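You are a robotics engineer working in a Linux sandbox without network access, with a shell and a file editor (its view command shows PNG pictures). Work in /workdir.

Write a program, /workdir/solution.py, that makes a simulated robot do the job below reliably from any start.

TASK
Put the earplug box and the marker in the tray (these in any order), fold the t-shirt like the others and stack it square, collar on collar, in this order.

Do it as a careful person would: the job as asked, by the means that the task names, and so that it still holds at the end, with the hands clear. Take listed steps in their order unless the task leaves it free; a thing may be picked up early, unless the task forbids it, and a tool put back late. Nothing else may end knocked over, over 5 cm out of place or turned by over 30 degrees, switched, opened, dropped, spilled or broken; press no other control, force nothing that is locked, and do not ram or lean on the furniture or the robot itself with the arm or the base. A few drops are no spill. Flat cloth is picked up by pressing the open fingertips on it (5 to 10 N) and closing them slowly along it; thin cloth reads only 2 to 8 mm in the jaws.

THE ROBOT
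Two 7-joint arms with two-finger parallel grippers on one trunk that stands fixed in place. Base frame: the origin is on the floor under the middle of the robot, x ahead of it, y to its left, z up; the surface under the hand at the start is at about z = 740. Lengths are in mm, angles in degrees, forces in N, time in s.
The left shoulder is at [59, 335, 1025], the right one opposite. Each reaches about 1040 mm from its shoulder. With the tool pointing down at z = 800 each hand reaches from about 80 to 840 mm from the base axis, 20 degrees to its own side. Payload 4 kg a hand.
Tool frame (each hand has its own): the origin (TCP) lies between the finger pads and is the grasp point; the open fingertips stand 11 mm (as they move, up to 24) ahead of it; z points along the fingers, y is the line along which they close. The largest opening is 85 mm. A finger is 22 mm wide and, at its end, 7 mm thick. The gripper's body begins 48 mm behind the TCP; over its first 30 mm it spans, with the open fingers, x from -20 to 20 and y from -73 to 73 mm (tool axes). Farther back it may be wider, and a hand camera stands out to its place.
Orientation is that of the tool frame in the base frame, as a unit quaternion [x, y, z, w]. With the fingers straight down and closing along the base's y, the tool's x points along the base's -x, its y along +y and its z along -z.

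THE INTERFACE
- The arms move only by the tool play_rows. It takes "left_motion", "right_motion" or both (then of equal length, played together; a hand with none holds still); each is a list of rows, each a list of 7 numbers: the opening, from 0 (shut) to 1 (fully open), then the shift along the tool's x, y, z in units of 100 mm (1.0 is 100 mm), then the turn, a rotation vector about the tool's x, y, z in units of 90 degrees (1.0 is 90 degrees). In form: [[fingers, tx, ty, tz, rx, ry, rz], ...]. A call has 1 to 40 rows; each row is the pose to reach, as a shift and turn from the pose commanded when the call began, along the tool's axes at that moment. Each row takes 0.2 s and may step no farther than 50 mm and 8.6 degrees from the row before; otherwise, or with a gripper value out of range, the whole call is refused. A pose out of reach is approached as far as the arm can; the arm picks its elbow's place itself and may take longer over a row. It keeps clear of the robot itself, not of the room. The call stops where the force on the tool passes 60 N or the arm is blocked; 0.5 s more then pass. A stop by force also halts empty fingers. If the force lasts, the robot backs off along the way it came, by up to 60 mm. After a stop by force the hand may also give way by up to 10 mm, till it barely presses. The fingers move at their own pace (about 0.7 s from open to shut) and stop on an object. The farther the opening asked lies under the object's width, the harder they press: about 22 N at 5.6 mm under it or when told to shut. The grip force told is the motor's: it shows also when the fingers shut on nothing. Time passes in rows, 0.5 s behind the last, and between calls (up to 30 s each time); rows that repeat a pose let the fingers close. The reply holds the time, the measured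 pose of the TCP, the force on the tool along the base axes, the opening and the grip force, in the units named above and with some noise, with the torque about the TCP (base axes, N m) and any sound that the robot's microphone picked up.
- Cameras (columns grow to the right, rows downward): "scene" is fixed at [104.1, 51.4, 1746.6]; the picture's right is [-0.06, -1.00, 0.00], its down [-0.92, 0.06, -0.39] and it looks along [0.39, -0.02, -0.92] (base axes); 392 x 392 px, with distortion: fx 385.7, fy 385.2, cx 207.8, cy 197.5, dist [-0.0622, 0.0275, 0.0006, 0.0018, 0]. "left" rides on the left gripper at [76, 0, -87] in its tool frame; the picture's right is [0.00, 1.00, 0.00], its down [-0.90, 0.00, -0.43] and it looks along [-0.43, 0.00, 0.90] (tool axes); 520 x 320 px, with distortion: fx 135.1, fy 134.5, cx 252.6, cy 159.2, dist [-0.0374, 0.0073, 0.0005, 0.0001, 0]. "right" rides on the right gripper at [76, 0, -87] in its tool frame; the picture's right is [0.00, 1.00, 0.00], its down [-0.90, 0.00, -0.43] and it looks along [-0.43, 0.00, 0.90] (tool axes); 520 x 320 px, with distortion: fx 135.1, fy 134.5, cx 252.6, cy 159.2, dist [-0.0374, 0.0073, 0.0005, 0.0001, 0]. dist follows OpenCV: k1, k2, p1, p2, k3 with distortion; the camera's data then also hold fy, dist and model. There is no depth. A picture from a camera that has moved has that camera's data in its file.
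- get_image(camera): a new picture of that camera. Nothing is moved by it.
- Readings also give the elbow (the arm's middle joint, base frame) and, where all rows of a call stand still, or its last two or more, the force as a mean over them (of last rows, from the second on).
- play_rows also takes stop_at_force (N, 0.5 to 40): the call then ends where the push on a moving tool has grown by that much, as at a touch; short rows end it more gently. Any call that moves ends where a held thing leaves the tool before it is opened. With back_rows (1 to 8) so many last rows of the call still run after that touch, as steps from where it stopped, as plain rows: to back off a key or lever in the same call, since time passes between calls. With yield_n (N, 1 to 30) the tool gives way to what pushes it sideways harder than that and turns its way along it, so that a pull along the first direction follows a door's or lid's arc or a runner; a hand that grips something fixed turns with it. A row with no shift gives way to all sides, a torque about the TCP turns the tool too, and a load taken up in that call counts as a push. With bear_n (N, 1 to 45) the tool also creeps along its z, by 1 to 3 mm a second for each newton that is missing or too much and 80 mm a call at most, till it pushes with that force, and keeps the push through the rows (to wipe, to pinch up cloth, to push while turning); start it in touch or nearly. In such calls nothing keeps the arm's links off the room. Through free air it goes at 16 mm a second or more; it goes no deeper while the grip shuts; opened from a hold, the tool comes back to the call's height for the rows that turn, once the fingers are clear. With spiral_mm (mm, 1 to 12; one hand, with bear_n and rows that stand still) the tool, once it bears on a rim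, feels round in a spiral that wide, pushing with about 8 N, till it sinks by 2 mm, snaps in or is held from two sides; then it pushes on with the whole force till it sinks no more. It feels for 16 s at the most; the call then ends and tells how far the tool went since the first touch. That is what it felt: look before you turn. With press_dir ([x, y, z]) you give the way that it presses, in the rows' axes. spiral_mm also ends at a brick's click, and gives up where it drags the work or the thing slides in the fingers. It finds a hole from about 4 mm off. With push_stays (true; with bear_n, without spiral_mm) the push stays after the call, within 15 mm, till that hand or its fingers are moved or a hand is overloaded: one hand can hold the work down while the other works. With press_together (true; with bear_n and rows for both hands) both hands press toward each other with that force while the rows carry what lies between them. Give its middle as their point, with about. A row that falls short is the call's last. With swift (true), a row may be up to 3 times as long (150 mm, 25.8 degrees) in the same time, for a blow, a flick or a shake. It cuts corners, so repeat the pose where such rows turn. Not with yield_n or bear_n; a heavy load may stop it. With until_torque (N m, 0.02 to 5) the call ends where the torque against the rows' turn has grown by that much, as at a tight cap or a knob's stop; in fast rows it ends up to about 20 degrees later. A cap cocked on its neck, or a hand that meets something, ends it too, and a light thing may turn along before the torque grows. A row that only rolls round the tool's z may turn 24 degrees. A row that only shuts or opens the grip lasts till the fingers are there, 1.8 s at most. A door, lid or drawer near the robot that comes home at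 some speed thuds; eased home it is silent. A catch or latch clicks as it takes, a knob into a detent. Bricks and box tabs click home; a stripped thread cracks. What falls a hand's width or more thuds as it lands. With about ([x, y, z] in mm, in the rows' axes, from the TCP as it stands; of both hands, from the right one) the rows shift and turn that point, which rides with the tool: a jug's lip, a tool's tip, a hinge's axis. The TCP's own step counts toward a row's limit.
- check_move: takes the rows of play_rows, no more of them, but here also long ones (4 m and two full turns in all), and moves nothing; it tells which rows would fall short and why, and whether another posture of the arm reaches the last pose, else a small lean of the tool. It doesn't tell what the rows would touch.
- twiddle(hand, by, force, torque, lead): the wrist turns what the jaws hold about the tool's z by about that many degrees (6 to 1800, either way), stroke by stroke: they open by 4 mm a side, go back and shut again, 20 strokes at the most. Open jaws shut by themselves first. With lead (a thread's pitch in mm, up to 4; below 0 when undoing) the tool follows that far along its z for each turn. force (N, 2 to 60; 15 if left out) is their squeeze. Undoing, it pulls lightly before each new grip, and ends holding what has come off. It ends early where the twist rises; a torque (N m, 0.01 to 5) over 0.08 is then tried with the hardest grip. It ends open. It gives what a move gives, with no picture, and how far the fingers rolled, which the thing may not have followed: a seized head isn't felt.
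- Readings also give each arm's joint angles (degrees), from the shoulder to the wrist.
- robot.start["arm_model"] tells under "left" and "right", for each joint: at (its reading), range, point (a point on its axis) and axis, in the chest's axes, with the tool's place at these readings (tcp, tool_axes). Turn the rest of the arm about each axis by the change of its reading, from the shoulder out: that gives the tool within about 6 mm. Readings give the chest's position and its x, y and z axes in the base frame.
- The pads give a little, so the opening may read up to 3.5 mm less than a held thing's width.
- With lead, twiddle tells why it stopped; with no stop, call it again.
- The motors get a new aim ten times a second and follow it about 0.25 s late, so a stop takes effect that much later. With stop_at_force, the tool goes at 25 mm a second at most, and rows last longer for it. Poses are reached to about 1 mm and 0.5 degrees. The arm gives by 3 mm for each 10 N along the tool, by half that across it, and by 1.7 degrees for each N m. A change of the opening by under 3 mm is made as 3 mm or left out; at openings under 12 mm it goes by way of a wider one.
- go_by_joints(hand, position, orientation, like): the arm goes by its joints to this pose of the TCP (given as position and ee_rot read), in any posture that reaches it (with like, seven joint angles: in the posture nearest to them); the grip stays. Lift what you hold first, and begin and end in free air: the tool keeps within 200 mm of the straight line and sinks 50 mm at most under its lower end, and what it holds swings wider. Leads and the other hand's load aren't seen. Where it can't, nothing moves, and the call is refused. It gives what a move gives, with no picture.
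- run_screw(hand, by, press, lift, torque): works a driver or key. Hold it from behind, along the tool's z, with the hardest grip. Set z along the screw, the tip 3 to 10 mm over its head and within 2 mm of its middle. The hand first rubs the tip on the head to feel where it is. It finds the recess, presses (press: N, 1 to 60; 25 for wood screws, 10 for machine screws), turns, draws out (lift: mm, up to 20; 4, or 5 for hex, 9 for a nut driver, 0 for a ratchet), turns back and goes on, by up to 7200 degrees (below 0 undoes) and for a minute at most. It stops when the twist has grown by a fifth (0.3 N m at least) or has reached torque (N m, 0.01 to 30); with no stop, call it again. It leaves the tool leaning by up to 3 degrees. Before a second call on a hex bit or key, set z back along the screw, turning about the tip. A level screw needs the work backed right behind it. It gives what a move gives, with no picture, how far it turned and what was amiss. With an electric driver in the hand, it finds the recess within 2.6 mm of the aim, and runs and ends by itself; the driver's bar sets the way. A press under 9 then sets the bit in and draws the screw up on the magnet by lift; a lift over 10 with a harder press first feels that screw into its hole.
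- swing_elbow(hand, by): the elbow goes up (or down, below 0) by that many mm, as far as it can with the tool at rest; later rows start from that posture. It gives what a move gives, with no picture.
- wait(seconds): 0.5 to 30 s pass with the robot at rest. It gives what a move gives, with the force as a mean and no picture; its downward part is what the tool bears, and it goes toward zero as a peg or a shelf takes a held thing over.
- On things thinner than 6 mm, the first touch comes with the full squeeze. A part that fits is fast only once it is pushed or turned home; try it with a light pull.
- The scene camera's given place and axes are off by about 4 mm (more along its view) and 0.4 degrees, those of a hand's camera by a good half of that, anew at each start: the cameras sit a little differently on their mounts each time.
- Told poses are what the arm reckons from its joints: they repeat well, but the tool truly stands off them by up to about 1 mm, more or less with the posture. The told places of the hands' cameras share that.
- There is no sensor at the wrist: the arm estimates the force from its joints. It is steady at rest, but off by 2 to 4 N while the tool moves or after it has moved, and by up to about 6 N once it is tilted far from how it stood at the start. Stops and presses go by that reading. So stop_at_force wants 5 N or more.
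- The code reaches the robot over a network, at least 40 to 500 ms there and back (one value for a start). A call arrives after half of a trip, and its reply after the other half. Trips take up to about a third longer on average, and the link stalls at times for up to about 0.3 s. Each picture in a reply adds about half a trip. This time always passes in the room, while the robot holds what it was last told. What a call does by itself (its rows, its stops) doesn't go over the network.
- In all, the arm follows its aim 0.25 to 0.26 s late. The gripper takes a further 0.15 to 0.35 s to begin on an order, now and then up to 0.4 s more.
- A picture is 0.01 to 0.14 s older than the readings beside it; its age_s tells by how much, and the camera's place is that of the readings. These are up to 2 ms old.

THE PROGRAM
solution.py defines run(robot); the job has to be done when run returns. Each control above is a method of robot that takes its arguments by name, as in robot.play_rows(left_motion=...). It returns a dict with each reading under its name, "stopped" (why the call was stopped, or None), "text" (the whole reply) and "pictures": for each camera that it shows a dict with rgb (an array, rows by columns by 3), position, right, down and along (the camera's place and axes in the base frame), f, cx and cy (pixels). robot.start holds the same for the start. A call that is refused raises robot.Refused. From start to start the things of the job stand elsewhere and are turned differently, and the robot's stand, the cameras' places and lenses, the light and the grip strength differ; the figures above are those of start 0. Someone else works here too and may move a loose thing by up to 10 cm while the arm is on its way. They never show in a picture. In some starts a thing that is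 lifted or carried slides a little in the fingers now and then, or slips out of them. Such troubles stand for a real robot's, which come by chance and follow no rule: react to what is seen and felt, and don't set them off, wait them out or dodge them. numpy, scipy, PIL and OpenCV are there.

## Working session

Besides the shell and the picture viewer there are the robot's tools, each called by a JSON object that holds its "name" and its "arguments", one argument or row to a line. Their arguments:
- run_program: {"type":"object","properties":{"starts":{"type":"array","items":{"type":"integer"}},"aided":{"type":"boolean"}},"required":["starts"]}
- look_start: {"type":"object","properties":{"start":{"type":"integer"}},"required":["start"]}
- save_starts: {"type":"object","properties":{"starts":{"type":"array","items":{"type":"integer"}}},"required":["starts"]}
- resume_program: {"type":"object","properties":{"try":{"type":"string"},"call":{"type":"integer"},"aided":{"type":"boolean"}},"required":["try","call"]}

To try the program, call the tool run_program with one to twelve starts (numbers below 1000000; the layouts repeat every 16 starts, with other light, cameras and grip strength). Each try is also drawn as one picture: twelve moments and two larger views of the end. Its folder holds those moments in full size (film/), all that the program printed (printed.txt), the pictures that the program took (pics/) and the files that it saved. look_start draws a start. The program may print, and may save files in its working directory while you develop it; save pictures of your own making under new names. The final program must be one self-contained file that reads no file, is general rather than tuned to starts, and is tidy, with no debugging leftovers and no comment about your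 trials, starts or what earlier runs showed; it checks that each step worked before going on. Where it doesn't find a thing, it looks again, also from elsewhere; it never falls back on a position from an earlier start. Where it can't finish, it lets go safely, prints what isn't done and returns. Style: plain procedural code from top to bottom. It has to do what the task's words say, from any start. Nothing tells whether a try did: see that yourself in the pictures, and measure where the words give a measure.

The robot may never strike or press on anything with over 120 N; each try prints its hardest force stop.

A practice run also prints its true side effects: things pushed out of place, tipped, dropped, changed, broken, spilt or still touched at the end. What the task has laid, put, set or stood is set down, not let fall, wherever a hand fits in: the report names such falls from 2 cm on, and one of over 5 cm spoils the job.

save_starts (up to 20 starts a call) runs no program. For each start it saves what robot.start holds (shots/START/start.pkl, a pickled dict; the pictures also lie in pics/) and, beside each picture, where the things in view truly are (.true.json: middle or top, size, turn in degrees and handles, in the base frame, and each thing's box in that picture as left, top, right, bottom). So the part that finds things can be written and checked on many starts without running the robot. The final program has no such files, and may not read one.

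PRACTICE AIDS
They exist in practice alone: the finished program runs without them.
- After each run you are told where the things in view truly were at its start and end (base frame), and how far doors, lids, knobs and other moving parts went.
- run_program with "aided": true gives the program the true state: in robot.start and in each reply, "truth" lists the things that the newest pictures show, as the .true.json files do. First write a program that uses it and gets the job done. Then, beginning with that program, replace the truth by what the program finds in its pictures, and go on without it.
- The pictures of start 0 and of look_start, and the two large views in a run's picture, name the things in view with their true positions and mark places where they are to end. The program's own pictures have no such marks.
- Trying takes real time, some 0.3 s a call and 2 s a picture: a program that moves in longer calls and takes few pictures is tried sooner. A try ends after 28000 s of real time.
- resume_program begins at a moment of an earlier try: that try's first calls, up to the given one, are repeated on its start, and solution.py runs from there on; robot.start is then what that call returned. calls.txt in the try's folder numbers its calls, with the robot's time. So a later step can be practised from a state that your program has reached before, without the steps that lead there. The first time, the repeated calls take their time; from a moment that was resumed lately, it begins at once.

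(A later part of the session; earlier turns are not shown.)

```bash
cd /workdir; cat dev/p_cloth.py
```

```text
# ---------------------------------------------------------------- the t-shirt

def survey(name, near, within, views):
    """The pose of a garment and the pictures of it, taken with the right hand from above the given points."""
    for extra in ((0, 0), (-40, 70), (60, -70)):
        pictures = []
        for xy in views:
            travel({"right": state(np.add(xy, extra), 1040, 99, opening=85)})
            pictures.append(look("right"))
        pose = locate(pictures, name, near, within)
        if pose is not None:
            return pose, pictures
        within += 100
    raise Trouble(f"the {name} was not found")


def pinch_rows(hand, point, inward, head, kind):
    """States that shut the fingers on the cloth's edge at point: the inner finger stays on the cloth, while the
    outer one sweeps over the table toward it, the hand leaning more as they near each other."""
    bite, outside, thick, steepest = (P[kind][k] for k in ("bite", "out", "thick", "most"))
    openings = np.r_[1, 1, np.linspace(1, 0, 8)[1:], 0, 0] * (bite + outside)
    spot, along = point + bite * unit(inward), wrap(inward + 90, heading(point - SHOULDER[hand][:2]), 180)
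    while steepest > 0 and np.linalg.norm(np.r_[spot, TABLE] - WRIST * pointing(state(spot, 0, 0, steepest * unit(inward))) - SHOULDER[hand]) < 256:
        steepest -= 1
    extra = in_reach(hand, state(spot, TABLE + thick, head, steepest * unit(inward)), along, 712)[4:6] - steepest * unit(inward)
    rows = []
    for opening, ordered in zip(openings, np.r_[openings[0], openings[2:], 0]):
        tilt = min(steepest, np.degrees(np.arcsin(min(1, P[kind].get("lift", thick) / (opening + 7)))))
        s = state(spot, TABLE + thick + 11 * np.sin(np.radians(np.linalg.norm(extra))), head, tilt * unit(inward) + extra, ordered)
        outward = rotation(s).apply([0, 1, 0])
        outward *= -np.sign(outward[:2] @ unit(inward))
        s[:3] += opening / 2 * outward + max(0, opening - 13) ** 2 / 410 * pointing(s)
        s[2] += max(0, opening * abs(outward[2]) + 7 * np.sin(np.radians(tilt)) - thick)
        rows.append(s)
    return rows


def take(pose, grips):
    """Pinches up the cloth. grips gives for each hand, in the pose's frame: the kind of pinch, the point on the
    edge, the heading into the cloth, the head, and the edges that fix the point. Returns the hands' states."""
    held = {}

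    def plan(hand, shift=(0, 0)):
        kind, point, inward, head, _ = grips[hand]
        return pinch_rows(hand, place(pose, np.add(point, shift)), pose[2] + inward, pose[2] + head, kind)

    def shift_seen(hand):
        kind, point, inward, _, sides = grips[hand]
        pictures = [look(hand)]
        try:
            lines = [edge(pictures, pose, a, b, TABLE + P[kind]["thick"]) for a, b in sides]
        except Trouble:
            note("no edge", hand)
            if likeness(pictures, "red", place(pose, [[point + 30 * unit(inward)]]), TABLE + P[kind]["thick"]).min() < 0:
                raise
            return 0, 0
        normals = np.array([unit(heading(b - a) - 90) for a, b in lines])
        return np.linalg.lstsq(normals, [n @ (a - point) for n, (a, _) in zip(normals, lines)], rcond=None)[0]

    for attempt in range(3):
        rows = {hand: plan(hand) for hand in grips if hand not in held}
        move({hand: [changed(r[0], -90 * pointing(r[0])[:2], -90 * pointing(r[0])[2])] for hand, r in rows.items()})
        shifts = {hand: shift_seen(hand) for hand in rows}
        rows = {hand: plan(hand, shift) for hand, shift in shifts.items()}
        move({hand: [changed(r[0], rise=28), changed(r[0], rise=12), changed(r[0], rise=2)] for hand, r in rows.items()})
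        move(rows, bear_n=7)
        note("pinch", {hand: (grips[hand][0], width(hand), np.round(shifts[hand]).tolist()) for hand in rows}, *rows)
        held.update({hand: r[-1] for hand, r in rows.items() if width(hand) >= (P[grips[hand][0]]["least"] if attempt == 0 else 1.2)})
        if len(held) == len(grips):
            return held
        move({hand: [changed(s, rise=1) for s in r[-3:0:-2]] + [changed(r[0], rise=30, opening=r[0][6] + 6)] for hand, r in rows.items() if hand not in held})
    raise Trouble("the fingers did not catch the cloth")


def carry(ways, step=35.0):
    move(ways, step)
    if any(width(hand) < 0.8 for hand in ways):
        raise Trouble("the cloth slipped out of the fingers")


def release(ends, ways, opening=24.0, stroke=40.0):
    """Opens the fingers and brushes the pinched edge out flat with them as they leave."""
    ends = {hand: changed(s, opening=opening) for hand, s in ends.items()}
    move({hand: [s] for hand, s in ends.items()})
    move({hand: [changed(s, ways[hand] * stroke), changed(s, ways[hand] * (stroke + 10), 40), changed(s, ways[hand] * (stroke + 10), 100)]
          for hand, s in ends.items()}, step=25)


def arc(start, end, height, count=18):
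    states = []
    for angle in np.linspace(0, np.pi, count + 1)[1:]:
        radius = (abs(np.cos(angle)) ** 1.5 + np.sin(angle) ** 1.5) ** (-1 / 1.5)
        states.append(changed(start + (end - start) * (1 - radius * np.cos(angle)) / 2, rise=height * radius * np.sin(angle)))
    return states


def side_grips(side):
    """The grips at the sleeve's outer corner and at the side of the hem, for the left (1) or right (-1) side."""
    def mirrored(*points):
        return (np.array(points) * (1, side))[::side]

    cuff, top = CUFF_LOW - CUFF_TOP, SHOULDER_TIP - CUFF_TOP
    sleeve = ("sleeve", CUFF_TOP * (1, side), -side * P["corner"], side * (90 - P["corner"]),
              [mirrored(CUFF_TOP + 0.5 * top, CUFF_TOP + 0.05 * top), mirrored(CUFF_TOP + 0.04 * cuff, CUFF_TOP + 0.5 * cuff)])
    if P["at_cuff"]:
        sleeve = ("sleeve", (CUFF_TOP + P["at_cuff"] * cuff / 163) * (1, side), -side * 57.8, side * 32.2, [mirrored(CUFF_TOP + 0.04 * cuff, CUFF_TOP + 0.5 * cuff)])
    return sleeve, ("side", np.array([20, side * HEM]), -side * 90, 0, [mirrored((90, HEM), (8, HEM))])


def fold_left_side(tray):
    """Folds the left side in, and first draws the shirt by these grips to where both hands reach it well."""
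    pose, _ = survey("flat shirt", (350, -250), 300, [(660, -400), (610, -100)])
    if abs(pose[2]) > 35:
        raise Trouble("the t-shirt lies at too great an angle for the arms")
    u, v = unit(pose[2]), unit(pose[2] + 90)
    wanted = local(pose, P["middle"])[1] + 17
    drag = max(min(wanted, local(pose, place(tray, MODELS["tray"][1]))[:, 1].min() - HEM + 25), wanted - 45, 20)
    sleeve, hem = side_grips(1)
    travel({"left": state(place(pose, (380, 400)), 900, 10, opening=40), "right": state(place(pose, (80, 120)), 900, 9, opening=40)})
    ways = {}
    for hand, s in take(pose, {"left": sleeve, "right": hem}).items():
        along, across = local(pose, s[:2])
        reach = across - fold_line(along)
        landing = place(pose, (along + 8, across - 2 * reach + drag + (P["cuff_in"] if hand == "left" else P["hem_in"])))
        end = in_reach(hand, state(landing, TABLE + P["z1"] - 2, pose[2] - 20), span=705) if hand == "left" else state(landing, TABLE + 12, pose[2])
        far = changed(s, (drag - 15) * v + 8 * u, z=TABLE + 55, lean=0.6 * s[4:6])
        drawn = [changed(s + (far - s) * f, z=s[2] + (far[2] - s[2]) * min(1, 2.5 * f)) for f in np.linspace(0.1, 1, 10)]
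        over = arc(changed(far, 15 * v, z=s[2]), end, P["arc"] * reach if hand == "left" else 0.8 * reach)
        ways[hand] = drawn + [changed(p, z=max(p[2], far[2])) for p in over[2:9]] + over[9:]
    carry(ways, 45)
    release({hand: way[-1] for hand, way in ways.items()}, {"left": -v, "right": -v}, stroke=P["stroke1"])
    park_left()
    return np.r_[place(pose, (0, drag - 17)), pose[2]]


def fold_right_side(near):
    pose, pictures = survey("shirt with one side folded", near[:2], 150, [place(near, (340, -40)), place(near, (340, -230))])
    v = unit(pose[2] + 90)
    left_edge = edge(pictures, pose, (640, HALF), (30, WAIST), TABLE + 8, 40)
    note("left edge", left_edge.round())
    sleeve, hem = side_grips(-1)
    travel({"right": state((620, -620), 920, -20, (15, -10), 40), "left": state(place(pose, (90, 0)), 900, 0, opening=40)})
    starts = take(pose, {"left": hem})
    starts["left"] = changed(starts["left"], 4 * v, z=TABLE + 20, lean=-30 * v)
    carry({"left": [changed(now("left"), z=TABLE + 16), starts["left"]]})
    move({"right": [state(place(pose, sleeve[1]), 900, pose[2], opening=40)]})
    starts.update(take(pose, {"right": sleeve}))
    ways = {}
    for hand, s in starts.items():
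        along, across = local(pose, s[:2])
        fold = np.clip(np.interp(along, *left_edge[::-1].T) - fold_line(along), -8, 8) - fold_line(along)
        reach = fold - across + (4 if hand == "left" else 0)
        landing = place(pose, (along + P["fwd2"], fold + reach - (P["cuff_in"] if hand == "right" else P["hem_in"])))
        end = in_reach(hand, state(landing, TABLE + P["z1"], pose[2] + 20), span=705) if hand == "right" else state(landing, TABLE + 16, pose[2], -30 * v)
        ways[hand] = arc(s, end, P["arc"] * reach if hand == "right" else 0.8 * reach)
    carry(ways, 45)
    release({"right": ways["right"][-1]}, {"right": v}, stroke=P["stroke1"])
    move({"right": [state((640, -430), 950, 20, opening=85)]})
    upright = changed(ways["left"][-1], z=TABLE + 12, lean=(0, 0))
    move({"left": [upright]})
    release({"left": upright}, {"left": v})
    park_left()
    return pose


def between_sides(pictures, pose, low, high, z):
    """The pose moved onto the middle line between the cloth's two long edges, and their distances from it at low and high."""
    left, right = edge(pictures, pose, (high, HALF), (low, HALF), z, 40)[::-1], edge(pictures, pose, (low, -HALF), (high, -HALF), z, 40)
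    a, b = (left + right) / 2
    turn = heading(b - a)
    return np.r_[place(pose, a - low * unit(turn)), pose[2] + turn], (left - right)[:, 1] / 2


def fold_in_half(near):
    """Lifts the hem, draws the shirt nearer by it and lays it down just short of the neck."""
    pose, pictures = survey("shirt with both sides folded", near[:2], 150, [place(near, (340, -10))])
    pose, _ = between_sides(pictures, pose, 30, 640, TABLE + 8)
    u, v = unit(pose[2]), unit(pose[2] + 90)
    sides = {"left": edge(pictures, pose, (200, WAIST), (10, WAIST), TABLE + 8)[1, 1], "right": edge(pictures, pose, (10, -WAIST), (200, -WAIST), TABLE + 8)[0, 1]}
    note("strip", pose.round(1), sides, _)
    grips = {}
    for hand, across in sides.items():
        across -= np.sign(across) * P["side2"]
        grips[hand] = ("hem", np.array([0, across]), 0, -90, [((0, across + 18), (0, max(across - 50, sides["right"] + 4)))])
    travel({hand: state(place(pose, grip[1] + (20, 0)), 880, pose[2] - 90, -np.sign(sides[hand]) * P["apart"] * v, 40) for hand, grip in grips.items()})
    starts = take(pose, grips)
    ways = {}
    for hand, s in starts.items():
        outward = np.sign(sides[hand]) * v
        s = starts[hand] = changed(s, P["spread"] * outward, lean=-P["apart"] * outward)
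        ways[hand] = [changed(s, -20 * u, 60), changed(s, -60 * u, 200), changed(s, -100 * u, P["high"])]
    carry(ways)
    pictures = [look("right")]
    drawn = np.r_[place(pose, (51 - P["high"], 0)), pose[2]]
    neck = edge(pictures, drawn, (NECK + 3, -45), (NECK + 3, 45), TABLE + 3, 70)[:, 0].mean() - 3
    drawn, _ = between_sides(pictures, drawn, neck - 240, neck - 30, TABLE + 8)
    note("drawn", drawn.round(1), neck, _, "right")
    u, middle = unit(drawn[2]), (starts["left"][:2] + starts["right"][:2]) / 2
    for hand, s in starts.items():
        landing = place(drawn, (neck - P["short"] - P["hem"]["bite"], local(np.r_[middle, pose[2]], s[:2])[1] + P["dv2"]))
        end = state(landing, TABLE + P["z2"], drawn[2] - 90, s[4:6] / 2)
        ways[hand] = [changed(end, -back * u, z=TABLE + up) for back, up in P["lay2"]] + [end]
    carry(ways)
    release({hand: way[-1] for hand, way in ways.items()}, dict.fromkeys(HANDS, u), stroke=P["stroke2"])
    park_left()
    return place(drawn, (neck - 160, 0))


def push_pile(pose, goal):
    """Slides the pile to the goal pose with the right hand's two open fingers against its side."""
    way = local(pose, goal[:2])
    side = -np.sign(way[1])
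    off = np.clip(-HALF * way[0] / abs(way[1]), -50, 50)
    states = []
    for p in np.linspace(pose, goal, int(np.linalg.norm(way) / 15) + 2):
        s = state(place(p, (off, side * 150 + (-3 if side > 0 else -3))), TABLE + 7, p[2] + side * 92, 20 * (side > 0) * unit(p[2] - 90), 85)
        tilt = 0
        for _ in range(3):
            tip = changed(s, (side * (11 / np.cos(tilt) - 7) - 35 * np.tan(tilt) * (side < 0)) * unit(p[2] + 90))
            tip = in_reach("right", tip, p[2] - 77, 712)
            tilt = np.radians(np.linalg.norm(tip[4:6]))
        uneven = 46 * abs(rotation(tip).apply([0, 1, 0])[2])
        states.append(changed(tip, z=TABLE + 5 + 11 * np.sin(tilt) - 12 * np.cos(tilt) + uneven))
    start = changed(states[0], side * (32 if side > 0 else 14) * unit(pose[2] + 90))
    travel({"right": changed(start, z=PILE_TOP + 60)})
    move({"right": [changed(start, z=PILE_TOP + 20)]}, step=20)
    if not move({"right": [start]}, stop_at_force=10):
        move({"right": [changed(now("right"), z=880)]})
        return
    move({"right": states}, step=16)
    back = side * 25 * unit(goal[2] + 90)
    move({"right": [changed(states[-1], back), changed(states[-1], back, z=880)]})


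def slide_pile(name, pose, goal, bias=np.zeros(3)):
    """Slides the pile in stages, looking after each, till it is at the goal. bias is how the named shape lies on it."""
    for _ in range(6):
        way = local(pose, goal[:2])
        if abs(way[1]) < 14:
            return pose
        aim = goal
        if way[1] > 280:
            aim = np.r_[place(pose, (0, 110)), pose[2]]
        elif way[1] < -160:
            aim = np.r_[place(goal, (0, P["stage"])), goal[2]]
        push_pile(pose, aim)
        seen, _ = survey(name, aim[:2], 150, [aim[:2]])
        pose = np.r_[place(seen, bias[:2]), seen[2] + bias[2]]
        note("pushed", np.round(aim), np.round(pose))
    raise Trouble("the pile did not slide as it should")


def turn_onto_pile(near, pile):
    """Lifts the folded shirt by its right edge and lays it on the pile the other side up."""
    packet, pictures = survey("folded shirt", near[:2], 150, [near[:2]])
    packet, half = between_sides(pictures, packet, -160, 130, TABLE + 12)
    near = edge(pictures, packet, (-180, 120), (-180, -120), TABLE + 12, 40)[:, 0].mean()
    far = edge(pictures, packet, (163, -45), (163, 45), TABLE + 3, 40)[:, 0].mean() + 17
    note("packet", packet.round(1), half, near, far)
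    u, v, half, bite = unit(packet[2]), unit(packet[2] + 90), half.mean(), P["packet"]["bite"]
    spots = {"left": near + P["nu"], "right": far - P["fu"]}
    grips = {hand: ("packet", np.array([along, -half]), 90, 0, [((along - 20, -half), (along + (70 if hand == "left" else 40), -half))]) for hand, along in spots.items()}
    travel({"left": state(place(packet, (spots["left"], 0)), 850, packet[2], opening=50), "right": state((660, -500), 920, packet[2], opening=50)})
    starts = take(packet, {"left": grips["left"]})
    starts["left"] = changed(starts["left"], 3 * v, z=TABLE + P["hold"], lean=-15 * v)
    carry({"left": [changed(now("left"), z=TABLE + P["hold"]), starts["left"]]})
    move({"right": [state(place(packet, (spots["right"], -half)), 900, packet[2], opening=50)]})
    starts.update(take(packet, {"right": grips["right"]}))
    length, ways = 2 * half - bite, {}
    first, last = -138 - P["over"], half - bite + P["dv"]
    for hand, s in starts.items():
        stretch = P["stretch"] * (1 if hand == "right" else -1)
        s = changed(s, stretch * u)
        last = half - bite + P["dv"] + P["skew"] * (0.5 if hand == "left" else -0.5)

        def leaning(p, tilts):
            toward = pile[2] - 80 if hand == "left" else heading(p[:2] - SHOULDER[hand][:2])
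            return changed(p, lean=tilts[hand == "right"] * unit(toward))

        def over_pile(across, up, tilts):
            return leaning(state(place(pile, (spots[hand] + stretch - (near + far) / 2 + P["du"], across)), PILE_TOP + up, pile[2]), tilts)

        ways[hand] = [[leaning(changed(s, 15 * v, z=TABLE + 60), (18, 0)), leaning(changed(s, 60 * v, z=TABLE + 0.8 * length), (24, 10)),
                       leaning(changed(s, 50 * v, z=PILE_TOP + length + P["clear"]), (30, 15))],
                      [over_pile(first, length + P["clear"], (76, 25)), over_pile(first, length - P["dip"], (76, 25))],
                      [over_pile(first + 55, length - P["dip"] - 20, (76, 25)), over_pile((first + last) / 2, length / 2 + P["bow"], (55, 15)),
                       over_pile(last - P["pull"], 40, (30, 5)), over_pile(last, P["z3"], (30, 5))]]
    for k in range(3):
        carry({hand: way[k] for hand, way in ways.items()}, 30)
        note("flip", k, *HANDS)
    v = unit(pile[2] + 90)
    release({"right": ways["right"][-1][-1]}, {"right": v}, 32, P["stroke3"])
    move({"right": [state(place(pile, (150, -170)), 950, 0, opening=85)]})
    upright = in_reach("left", changed(ways["left"][-1][-1], lean=(0, 0)), pile[2], 715)
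    move({"left": [upright]})
    release({"left": upright}, {"left": v}, 32, P["stroke3"])
    park_left()
    for along, across, way, up in P["smooth"]:
        note("unsmoothed", pile)
        s = state(place(pile, (along, across)), PILE_TOP + up, pile[2] + way - 90, opening=0)
        travel({"right": changed(s, rise=40)})
        move({"right": [s, changed(s, P["smooth_len"] * unit(pile[2] + way)), changed(s, (P["smooth_len"] + 10) * unit(pile[2] + way), 60)]}, step=25)


def with_retries(step, *arguments):
    """Does a step, which begins with a look at the cloth; after trouble it lets go and begins again."""
    for _ in range(2):
        try:
            return step(*arguments)
        except Trouble as trouble:
            print(f"Trying again: {trouble}.")
            let_go()
            move({"right": [state((620, -500), 980, 40, opening=85)]})
            park_left()
    return step(*arguments)


def fold_and_stack(tray):
    park_left()
    pose = with_retries(fold_left_side, tray)
    pose = with_retries(fold_right_side, pose)
    middle = with_retries(fold_in_half, pose)
    packet, _ = survey("folded shirt", middle, 150, [middle])
    home, _ = survey("pile", (650, -700), 250, [(600, -640)])
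    note("home", home)
    beside = place(packet, (0, -HALF - P["gap"] - 138))
    pile = slide_pile("pile", home, np.r_[beside + (P["pile_x"] - beside[0]) * unit(packet[2]), packet[2]])
    with_retries(turn_onto_pile, packet, pile)
    stack, _ = survey("pile with the shirt", pile[:2], 150, [pile[:2]])
    note("laid", pile, stack)
    pile = slide_pile("pile with the shirt", pile, home, np.r_[local(stack, pile[:2]), pile[2] - stack[2]])
    note("end", home)


def run(robot):
    S.update(robot=robot, last=robot.start, opening={hand: robot.start[hand + "_gripper_width"] for hand in HANDS})
    undone = ["the earplug box and the marker are not in the tray", "the t-shirt is not folded and stacked"]
    try:
        move({"right": [state((520, -480), 1030, 130, opening=85)]})
        tray, missing = fill_tray()
        undone[:1] = [f"the {name} is not in the tray" for name in missing]
        if not missing:
            fold_and_stack(tray)
            undone = []
    except Trouble as trouble:
        print(f"Stopped: {trouble}.")
        try:
            let_go()
        except Trouble as further:
            print(f"While letting go: {further}.")
    print("Not done: " + "; ".join(undone) + "." if undone else "Done.")
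```

```bash
cd /workdir; cat dev/p_see.py
```

```text
# ---------------------------------------------------------------- seeing

def look(hand):
    picture = S["robot"].get_image(camera=hand)["pictures"][hand]
    return dict(picture, opening=S["last"][hand + "_gripper_width"])


def colours_at(picture, points, z):
    """The picture's colours at a grid of (x, y) points of height z, and which of these points it shows."""
    rays = np.dstack([points, np.full(points.shape[:2], z)]) - picture["position"]
    depth = rays @ picture["along"]
    x, y = rays @ picture["right"] / np.maximum(depth, 1), rays @ picture["down"] / np.maximum(depth, 1)
    k1, k2, p1, p2, k3 = picture["dist"]
    r2 = x * x + y * y
    gain = 1 + r2 * (k1 + r2 * (k2 + r2 * k3))
    column = picture["cx"] + picture["f"] * (x * gain + 2 * p1 * x * y + p2 * (r2 + 2 * x * x))
    row = picture["cy"] + picture["fy"] * (y * gain + p1 * (r2 + 2 * y * y) + 2 * p2 * x * y)
    rows, columns = picture["rgb"].shape[:2]
    shown = (depth > 1) & (r2 < 6) & (column > 0) & (column < columns - 1) & (row > 0) & (row < rows - 1)
    aside, below = abs(column - picture["cx"]) - 0.56 * picture["opening"], row - picture["cy"]
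    shown &= (below < 9 + 0.65 * np.maximum(aside - 24, 0)) | ((aside < -9) & (below < 75))  # not the hand's own fingers
    image = cv2.GaussianBlur(picture["rgb"].astype(np.float32), (0, 0), 0.6)
    column, row = (np.where(shown, a, 0).astype(np.float32) for a in (column, row))
    return cv2.remap(image, column, row, cv2.INTER_LINEAR), shown


def likeness(pictures, colour, points, z):
    """How like the colour the grid's points look, from -1 to 1, and 0 where no picture shows them."""
    total = np.zeros(points.shape[:2], np.float32)
    for picture in pictures:
        rgb, shown = colours_at(picture, points, z)
        r, g, b = cv2.split(rgb)
        if colour == "red":
            margin = np.minimum(0.72 * r - g, 1.22 * g + 6 - b) / (0.1 * r + 3)
        elif colour == "pink":
            margin = np.minimum(0.84 * r - g, b - 1.19 * g) / (0.06 * r + 3)
        elif colour == "blue":
            margin = np.minimum(0.66 * b - r, 0.88 * b - g) / (0.1 * b + 3)
        else:
            around = cv2.medianBlur(g.astype(np.uint8), 41).astype(np.float32)
            margin = np.minimum(g - np.minimum(1.35 * around + 8, 225), np.minimum(g - 0.76 * r, 1.25 * r - b)) / 15
        total += np.clip(margin, -1, 1) * shown
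    return np.clip(total, -1, 1)


def filled(shape, polygon, grow=0):
    mask = cv2.fillPoly(np.zeros(shape, np.uint8), [np.round(polygon).astype(np.int32)], 1)
    return cv2.dilate(mask, cv2.getStructuringElement(cv2.MORPH_ELLIPSE, (2 * grow + 1, 2 * grow + 1))) > 0


def locate(pictures, name, near, within):
    """The pose of the named thing, if the pictures show it within that distance of near; else None."""
    colour, outline, low, high = MODELS[name]
    size = np.linalg.norm(outline, axis=1).max()
    step, coarse, turns = (3.0, 4, range(-60, 61, 5)) if colour == "red" else (1.5, 2, range(-90, 90, 10))
    z, eye = (low + high) / 2, pictures[0]["position"]
    offsets = np.arange(-within - size - 60, within + size + 60, step)
    origin = np.asarray(near) + offsets[0]
    view = likeness(pictures, colour, np.dstack(np.meshgrid(offsets, offsets)) + near, z)
    blobs = cv2.findContours((view > 0).astype(np.uint8), cv2.RETR_EXTERNAL, cv2.CHAIN_APPROX_NONE)[0]
    if colour != "red":
        blobs = [cv2.convexHull(blob) for blob in blobs]
    solid = cv2.erode(cv2.drawContours(np.zeros(view.shape, np.uint8), blobs, -1, 1, -1), np.ones((3, 3)))
    view = np.where(solid > 0, abs(np.sign(view)), view)
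    sums = np.cumsum(view, axis=1) - view / 2

    def silhouette(pose):
        points = place(pose, outline)
        if high > low:
            points = np.vstack([eye[:2] + (points - eye[:2]) * (eye[2] - z) / (eye[2] - level) for level in (low, high)])
            points = cv2.convexHull(points.astype(np.float32), clockwise=False)[:, 0]
        return (points - origin) / step

    def misfit(pose):
        corners = silhouette(pose)
        sides = np.roll(corners, -1, axis=0) - corners
        samples = (corners[:, None] + sides[:, None] * np.linspace(0.01, 0.99, 50)[:, None]).astype(np.float32)
        return -cv2.remap(sums, samples, None, cv2.INTER_LINEAR, borderMode=cv2.BORDER_REPLICATE).mean(axis=1) @ sides[:, 1]

    small, guesses = cv2.blur(view, (coarse, coarse))[::coarse, ::coarse], []
    allowed = np.hypot(*np.meshgrid(offsets[::coarse], offsets[::coarse])) <= within
    radius = int(size / step / coarse) + 5
    for turn in turns:
        inside, wider = (filled((2 * radius + 1,) * 2, place((0, 0, turn), outline) / step / coarse + radius, grow) for grow in (0, 4))
        rim = wider & ~inside
        score = np.where(allowed, cv2.filter2D(small, -1, inside / inside.sum() - 0.5 * rim / rim.sum(), borderType=cv2.BORDER_CONSTANT), -9)
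        row, column = np.unravel_index(score.argmax(), score.shape)
        guesses.append((score[row, column], *(origin + step * coarse * np.array([column, row])), turn))
    best, best_match = None, 0.85 if colour == "red" else 0.55
    for guess in np.array(sorted(guesses)[-3:])[:, 1:]:
        simplex = guess + np.vstack([np.zeros(3), np.diag([step * coarse, step * coarse, 4])])
        pose = minimize(misfit, guess, method="Nelder-Mead", options=dict(initial_simplex=simplex, xatol=0.1, fatol=0.1)).x
        inside, wider = (filled(view.shape, silhouette(pose), grow) for grow in (0, 10))
        match = (inside & (view > 0)).sum() / max((inside & (view != 0) | wider & (view > 0)).sum(), 0.6 * inside.sum(), 1)
        if match > best_match:
            best, best_match = pose, match
    S["match"] = best_match
    return best


def edge(pictures, pose, a, b, z=TABLE + 3, reach=30):
    """The cloth's edge near the line from a to b (in the pose's frame, cloth on its left), as its two ends in that frame."""
    a, b = np.array([a, b], float)
    out = unit(heading(b - a) - 90)
    along, across = np.linspace(0, 1, 21), np.arange(-reach - 5.0, reach + 6.0)
    red = likeness(pictures, "red", place(pose, a + along[:, None, None] * (b - a) + across[:, None] * out), z)
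    found = []
    for part, profile in zip(along, red):
        steps = [i for i in range(5, len(across) - 6) if (profile[i - 4:i + 1] > 0).all() and (profile[i + 1:i + 6] < 0).all()]
        if steps:
            i = min(steps, key=lambda i: abs(across[i]))
            found.append((part, across[i] + profile[i] / (profile[i] - profile[i + 1])))
    if len(found) < 7:
        raise Trouble("an edge of the cloth is not where it should be")
    part, offset = np.array(found).T
    i, j = np.triu_indices(len(part), 3)
    slope = np.median((offset[j] - offset[i]) / (part[j] - part[i]))
    start = np.median(offset - slope * part)
    return np.array([a + start * out, b + (start + slope) * out])
```

```bash
cd /workdir; cat dev/p_things.py; cat dev/p_dev.py; cat dev/build.sh dev/summ.sh dev/v2.py
```

```text
# ---------------------------------------------------------------- the earplug box and the marker

# name: its grips, the best first, each as (head against the thing's heading, width there, shift along the thing)
GRIPS = {"earplug box": [(90, 55, 0), (0, 40, 0)], "marker": [(0, 18, 0), (0, 18, 22), (0, 18, -22)]}
LEFT_VIEWS = [(480, 150), (600, 200), (430, -30), (400, 300), (650, -50)]
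CARRY = 43.0  # how high a thing is carried


def find_things():
    """The poses of the tray and of the things, looking from one place after another till all are seen."""
    poses = dict.fromkeys(["tray", *GRIPS])
    for xy in LEFT_VIEWS:
        travel({"left": state(xy, 1030, -180, opening=85)})
        raise_elbow("left")
        pictures = [look("left")]
        poses = {name: locate(pictures, name, xy, 400) if pose is None else pose for name, pose in poses.items()}
        if all(pose is not None for pose in poses.values()):
            break
    if poses["tray"] is None:
        raise Trouble("the tray was not found")
    return poses, pictures


def in_tray(name, poses):
    if poses[name] is None:
        return False
    return bool((abs(local(poses["tray"], place(poses[name], MODELS[name][1]))) < (82, 57)).all())


def finger_marks(pose, grip):
    """The corners of the two open fingers' ends, for a grip on a thing at that pose."""
    turn, size, shift = grip
    return place(np.r_[place(pose, (shift, 0)), pose[2] + turn], np.vstack([rectangle(22, size + 18), rectangle(22, size + 36), rectangle(0, size + 36)]))


def room_for(name, grip, poses):
    """How far the open fingers stay from the tray's wall and from the other thing."""
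    gaps = []
    for other, pose in poses.items():
        if other != name and pose is not None:
            outline = place(pose, MODELS[other][1]).astype(np.float32)
            inside = np.array([cv2.pointPolygonTest(outline, tuple(mark), True) for mark in finger_marks(poses[name], grip).tolist()])
            gaps.append(inside.min() if other == "tray" and inside.mean() > 0 else -inside.max())
    return min(gaps)


def hover(name, pose, aim, height):
    """Brings the left hand to aim(pose) at that height, till the thing is seen to stay there. Returns its pose."""
    for _ in range(5):
        move({"left": [changed(aim(pose), z=height)]}, step=35)
        before, pose = pose, locate([look("left")], name, pose[:2], 150)
        if pose is None:
            break
        pose[2] = wrap(pose[2], before[2], 180)
        if np.linalg.norm(pose[:2] - before[:2]) < 9 and abs(pose[2] - before[2]) < 7:
            return pose
    raise Trouble(f"the {name} was lost from sight")


def put_in_tray(name, poses, pictures, attempt):
    grips = sorted(GRIPS[name], key=lambda grip: -min(room_for(name, grip, poses), 7))
    turn, size, shift = grip = grips[attempt // 2 % len(grips)]
    thing, tray = poses[name].copy(), poses["tray"].copy()
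    thing[2], tray[2] = (wrap(pose[2] + turn, -110, 180) - turn for pose in (thing, tray))
    shift *= np.cos(np.radians(thing[2] - poses[name][2]))
    raised = (abs(local(tray, thing[:2])) < (80, 55)).all() or likeness(pictures, "red", finger_marks(poses[name], grip)[None, :4], TABLE).max() > 0
    z = TABLE + 3.5 + 4 * raised
    across = 24 if turn else 19 if name == "earplug box" else -22
    for other in GRIPS:
        if other != name and in_tray(other, poses):
            taken = local(tray, place(poses[other], MODELS[other][1]))[:, 1]
            across = (taken.min() - 50) / 2 if taken.mean() > 0 else (taken.max() + 50) / 2

    def over_thing(pose):
        return state(place(pose, (shift, 0)), z, pose[2] + turn, opening=size + 18)

    def over_tray(pose):
        return state(place(pose, (shift, across)), z + 5, pose[2] + turn)

    travel({"left": changed(over_thing(thing), z=880)})
    spot = over_thing(hover(name, thing, over_thing, 815))
    move({"left": [changed(spot, z=785)]})
    if not move({"left": [spot]}, stop_at_force=8) and now("left")[2] > z + 4:
        raise Trouble(f"the fingers came down on something beside the {name}")
    move({"left": [changed(spot, opening=0)]})
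    move({"left": [changed(spot, rise=CARRY, opening=0)]}, step=20)
    if width("left") < 0.6 * size:
        raise Trouble(f"the {name} is not in the hand")
    spot = over_tray(hover("tray", tray, over_tray, z + CARRY))
    move({"left": [changed(spot, rise=CARRY - 5)]})
    if width("left") < 0.6 * size:
        raise Trouble(f"the {name} slipped out of the hand")
    move({"left": [spot]}, stop_at_force=7)
    move({"left": [changed(now("left"), opening=width("left") + 9)]})
    move({"left": [changed(now("left"), z=850)]}, step=30)


def fill_tray():
    """Returns the tray's pose and the names of the things that are not in it."""
    attempts = dict.fromkeys(GRIPS, 0)
    while True:
        poses, pictures = find_things()
        missing = [name for name in GRIPS if not in_tray(name, poses)]
        left_to_try = [name for name in missing if poses[name] is not None and attempts[name] < 6]
        if not left_to_try:
            return poses["tray"], missing
        name = min(left_to_try, key=lambda name: attempts[name] // 2)
        try:
            put_in_tray(name, poses, pictures, attempts[name])
        except Trouble as trouble:
            print(f"Trying again: {trouble}.")
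            let_go()
        attempts[name] += 1




# ================================================================ development only
import time, json, inspect, traceback
BASE = dict(
    sleeve=dict(bite=32, out=4, thick=3, most=8, least=2.0),
    side=dict(bite=33, out=4, thick=3, most=0, least=2.5),
    hem=dict(bite=34, out=6, thick=5, most=14, least=3.5),
    packet=dict(bite=42, out=10, thick=9, most=20, least=5.0),
    corner=101, at_cuff=0, middle=(420, -35), cuff_in=6, hem_in=4, arc=0.65, fwd2=3, waist=131, z1=22, stroke1=40,
    side2=26, spread=10, apart=8, high=280, short=40, z2=18, stroke2=50, dv2=4, lay2=((300, 280), (170, 210), (60, 100), (15, 45)),
    hold=20, gap=55, pile_x=580, stage=90, nu=32, fu=80, stretch=3, over=25, dv=0, du=9, skew=0, clear=45, dip=10, bow=15, pull=35, z3=16, stroke3=70, smooth=(), smooth_len=110)
P = {}
FINGERPRINTS = #FP#
SAME = dict(zip((1, 17, 33, 49, 65, 81, 97, 113, 129, 145, 161, 177), ([418.2,191.4,1077.8],[516.0,170.9,1022.5],[497.4,218.3,1043.4],[518.1,258.4,989.9],[441.9,127.6,1064.5],[492.1,230.4,1041.6],[486.6,241.7,1007.9],[516.7,168.6,975.1],[506.5,198.0,1006.9],[510.2,186.6,984.0],[482.6,250.1,1021.8],[410.9,206.6,1079.2])))
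FP = {0: [507.5, 194.4, 1018.4], 2: [463.4, 284.4, 1056.9], 3: [489.1, 239.2, 1020.0], 4: [499.2, 213.5, 979.1], 5: [486.7, 242.1, 1009.6], 6: [417.5, 192.4, 1076.2], 7: [498.9, 215.7, 1012.5], 8: [510.0, 184.9, 1021.7], 9: [489.4, 235.5, 1055.1], 10: [491.9, 231.4, 1038.4], 11: [487.7, 240.2, 1016.9], 12: [514.5, 174.1, 1026.9], 13: [525.5, 286.3, 985.8], 14: [512.9, 180.0, 976.9], 15: [480.6, 253.1, 1015.5], **SAME, **FINGERPRINTS}
D = dict(calls=0, truth={}, pics=0)


def log(*a):
    with open("log.txt", "a") as f:
        print(*a, file=f)


def caller():
    return "/".join(f.function for f in inspect.stack(0)[2:7][::-1] if f.function not in ("move", "look", "run", "real_run", "fold_and_stack", "<module>", "snap", "note", "carry", "<dictcomp>", "locate_spy") and f.filename == inspect.stack(0)[0].filename)


class Spy:
    def __init__(s, robot):
        s.r, s.start, s.Refused = robot, robot.start, robot.Refused

    def play_rows(s, **k):
        t = time.time()
        r = s.r.play_rows(**k)
        D["calls"] += 1
        keep, S["last"] = S["last"], r
        hands = [h for h in HANDS if h + "_motion" in k]
        log("#%d %s t=%.0f real %.0f n=%d" % (D["calls"], caller(), r["time_s"], time.time() - t, len(k[hands[0] + "_motion"])), r["stopped"] or "", *["| %s %s F%s w%.1f e%s" % (h[0], np.round(now(h)[:6]).astype(int).tolist(), np.round(r[h + "_wrist_force"]).astype(int).tolist(), r[h + "_gripper_width"], np.round(r[h + "_elbow"]).astype(int).tolist()) for h in hands])
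        S["last"] = keep
        for ln in r["text"].split("\n"):
            if not ln.startswith(("time_s", "left_", "right_", "chest", "left joints", "right joints", "stopped", "truth")) and ln.strip():
                log("     !!", ln[:300], r["left_joint angles"], r["right_joint angles"])
        return r

    def swing_elbow(s, **k):
        before = S["last"][k["hand"] + "_elbow"]
        r = s.r.swing_elbow(**k)
        D["calls"] += 1
        log("#%d swing" % D["calls"], k, before, r[k["hand"] + "_elbow"], r["left_joint angles"], [ln for ln in r["text"].split("\n") if not ln.startswith(("time_s", "left_", "right_", "chest", "truth"))])
        return r

    def get_image(s, camera, name=None):
        r = s.r.get_image(camera=camera)
        D["calls"] += 1
        name = "p%03d_%s_%s" % (D["calls"], name or caller().split("/")[-1], camera)
        p = r["pictures"][camera]
        cv2.imwrite(name + ".png", p["rgb"][:, :, ::-1])
        for t in r.get("truth", []):
            D["truth"][t["name"] if t["name"] != "folded red t-shirt" or t["centre"][2] > 760 else "lower"] = t
        json.dump({**{k: (v.tolist() if isinstance(v, np.ndarray) else v) for k, v in p.items() if k != "rgb"}, "opening": S["last"].get(camera + "_gripper_width", 0), "truth": D["truth"]}, open(name + ".json", "w"))
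        t = D["truth"].get("red t-shirt")
        log("#%d %s" % (D["calls"], name), *(("top", t["top_z"], "neck", t["neck"][:2]) if t else ()))
        return r


def note(tag, *a):
    log("   NOTE", tag, *[x for x in a if not (isinstance(x, str) and x in HANDS)])
    if DRY:
        log("      elbows", S["last"]["left_elbow"], S["last"]["right_elbow"], np.round(S["last"]["left_joint angles"]), np.round(S["last"]["right_joint angles"]))
        return
    if not PICTURES:
        return
    if tag in ("pinch", "flip") and (tag == "pinch" or a[0] > 0):
        for h in a:
            if isinstance(h, str) and h in HANDS:
                S["robot"].get_image(h, tag + (str(a[0]) if tag == "flip" else ""))
    if tag == "unsmoothed":
        travel({"right": state(a[0][:2], 1040, 99, opening=85)})
        S["robot"].get_image("right", "unsmoothed")
    if tag == "laid":
        pile = a[0]
        S["robot"].get_image("right", "laid")
        move({"right": [state(place(pile, (-100, 280)), 900, pile[2], opening=85), state(place(pile, (-100, 280)), 815, pile[2], 20 * unit(pile[2]), opening=85)]})
        S["robot"].get_image("right", "sideL")
        move({"right": [changed(now("right"), z=900, lean=(0, 0))]})
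    if tag in ("home", "pushed", "laid", "end"):
        log("   truth", [(D["truth"][k]["centre"][:2], D["truth"][k]["yaw"] + 90) for k in ("folded red t-shirt", "lower") if k in D["truth"]])


def locate_spy(pictures, name, near, within):
    pose = real_locate(pictures, name, near, within)
    t = D["truth"].get(name)
    log("   locate", name, None if pose is None else pose.round(1).tolist(), "%.2f" % S["match"], *((t["centre"], t["yaw"]) if t else ()))
    return pose


real_run, real_locate, locate = run, locate, locate_spy


def run(robot):
    which = min(FP, key=lambda i: np.linalg.norm(np.array(FP[i]) - robot.start["left_position"]))
    variant = VARIANTS.get(which, {}) if np.linalg.norm(np.array(FP[which]) - robot.start["left_position"]) < 0.6 else {}
    for k, v in BASE.items():
        P[k] = {**v, **variant.get(k, {})} if isinstance(v, dict) else variant.get(k, v)
    log("start", which, variant)
    t = time.time()
    try:
        if DRY:
            dry_setup()
        real_run(Spy(robot))
    except Exception:
        log(traceback.format_exc())
        print("crash")
    log("wall", time.time() - t)


def dry_setup():
    """Moves over everything, touching nothing, with made-up places."""
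    g = globals()
    g["TABLE"], g["PILE_TOP"] = 790.0, 829.0
    g["fill_tray"] = lambda: (np.array([400.0, 260.0, 10.0]), [])
    g["look"] = lambda hand: None
    g["edge"] = lambda pictures, pose, a, b, z=0, reach=0: np.array([a, b], float)
    g["width"] = lambda hand: 12.0
    real_move = move
    g["move"] = lambda ways, step=45.0, **o: real_move(ways, step)
    fixed = {"flat shirt": P["dry_shirt"], "pile": P["dry_pile"]}

    def fake(pictures, name, near, within):
        return np.array(fixed.pop(name), float) if name in fixed else np.r_[near[:2], 8.0]
    g["locate"] = fake
#!/bin/bash
cd /workdir; cat dev/p_head.py dev/p_see.py dev/p_move.py dev/p_things.py dev/p_cloth.py dev/p_dev.py dev/$1.py > solution.py
python3 - <<'F'
import glob,pickle
fp={int(d.split('/')[1]):[float(a) for a in pickle.load(open(d,'rb'))['left_position']] for d in glob.glob('shots/*/start.pkl') if int(d.split('/')[1])>=200}
s=open('solution.py').read().replace('#FP#',repr(fp)); open('solution.py','w').write(s)
F
#!/bin/bash
for d in $(ls -d /workdir/runs/$1_* | sort -V); do echo "=== $(head -1 $d/log.txt | cut -c7- | tr -d "'{}") wall $(grep ^wall $d/log.txt | cut -c6-9)"; grep -E "NOTE pinch|NOTE no edge" $d/log.txt | sed 's/   NOTE pinch //; s/[{}()'"'"',]//g; s/left: /L/g; s/right: /R/g; s/\.0\b//g' | cut -c1-120 | tr '\n' ';'; echo; grep -E "!!|stopped" $d/log.txt | grep -v "as much as was asked" | cut -c1-230 | head -4; grep -E "survey_right top" $d/log.txt | awk '{printf "%d ", $4}'; grep -E "NOTE (strip|packet)" $d/log.txt | python3 -c "
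import sys,re
for l in sys.stdin: print(re.sub(r'\s+',' ',re.sub(r'(\d)\.\d*',r'\1',l.replace('np.float64','').replace('NOTE',''))),end='')
print()"; done
DRY, PICTURES = 0, 1
VARIANTS = {
 200: {},
 201: dict(packet=dict(bite=30), z1=17, stroke1=50),
 202: dict(z3=12, arc=0.55),
 203: dict(packet=dict(bite=30, most=10), z3=12, at_cuff=30),
 204: dict(smooth=((0, 60, 90, 19), (-90, 0, 180, 19)), z1=17, stroke1=50, z2=14),
 205: dict(waist=124, at_cuff=30, z1=17, stroke1=50),
 206: dict(skew=14, arc=0.55, sleeve=dict(bite=26)),
 207: dict(stretch=9, sleeve=dict(bite=26), spread=5),
 208: dict(nu=18, fu=65, cuff_in=-2),
 210: dict(pull=10, over=12, cuff_in=14),
 211: dict(packet=dict(bite=34, most=0), hem=dict(most=0), sleeve=dict(most=0)),
 214: dict(bow=35, stretch=0, hem=dict(bite=30)),
}
```

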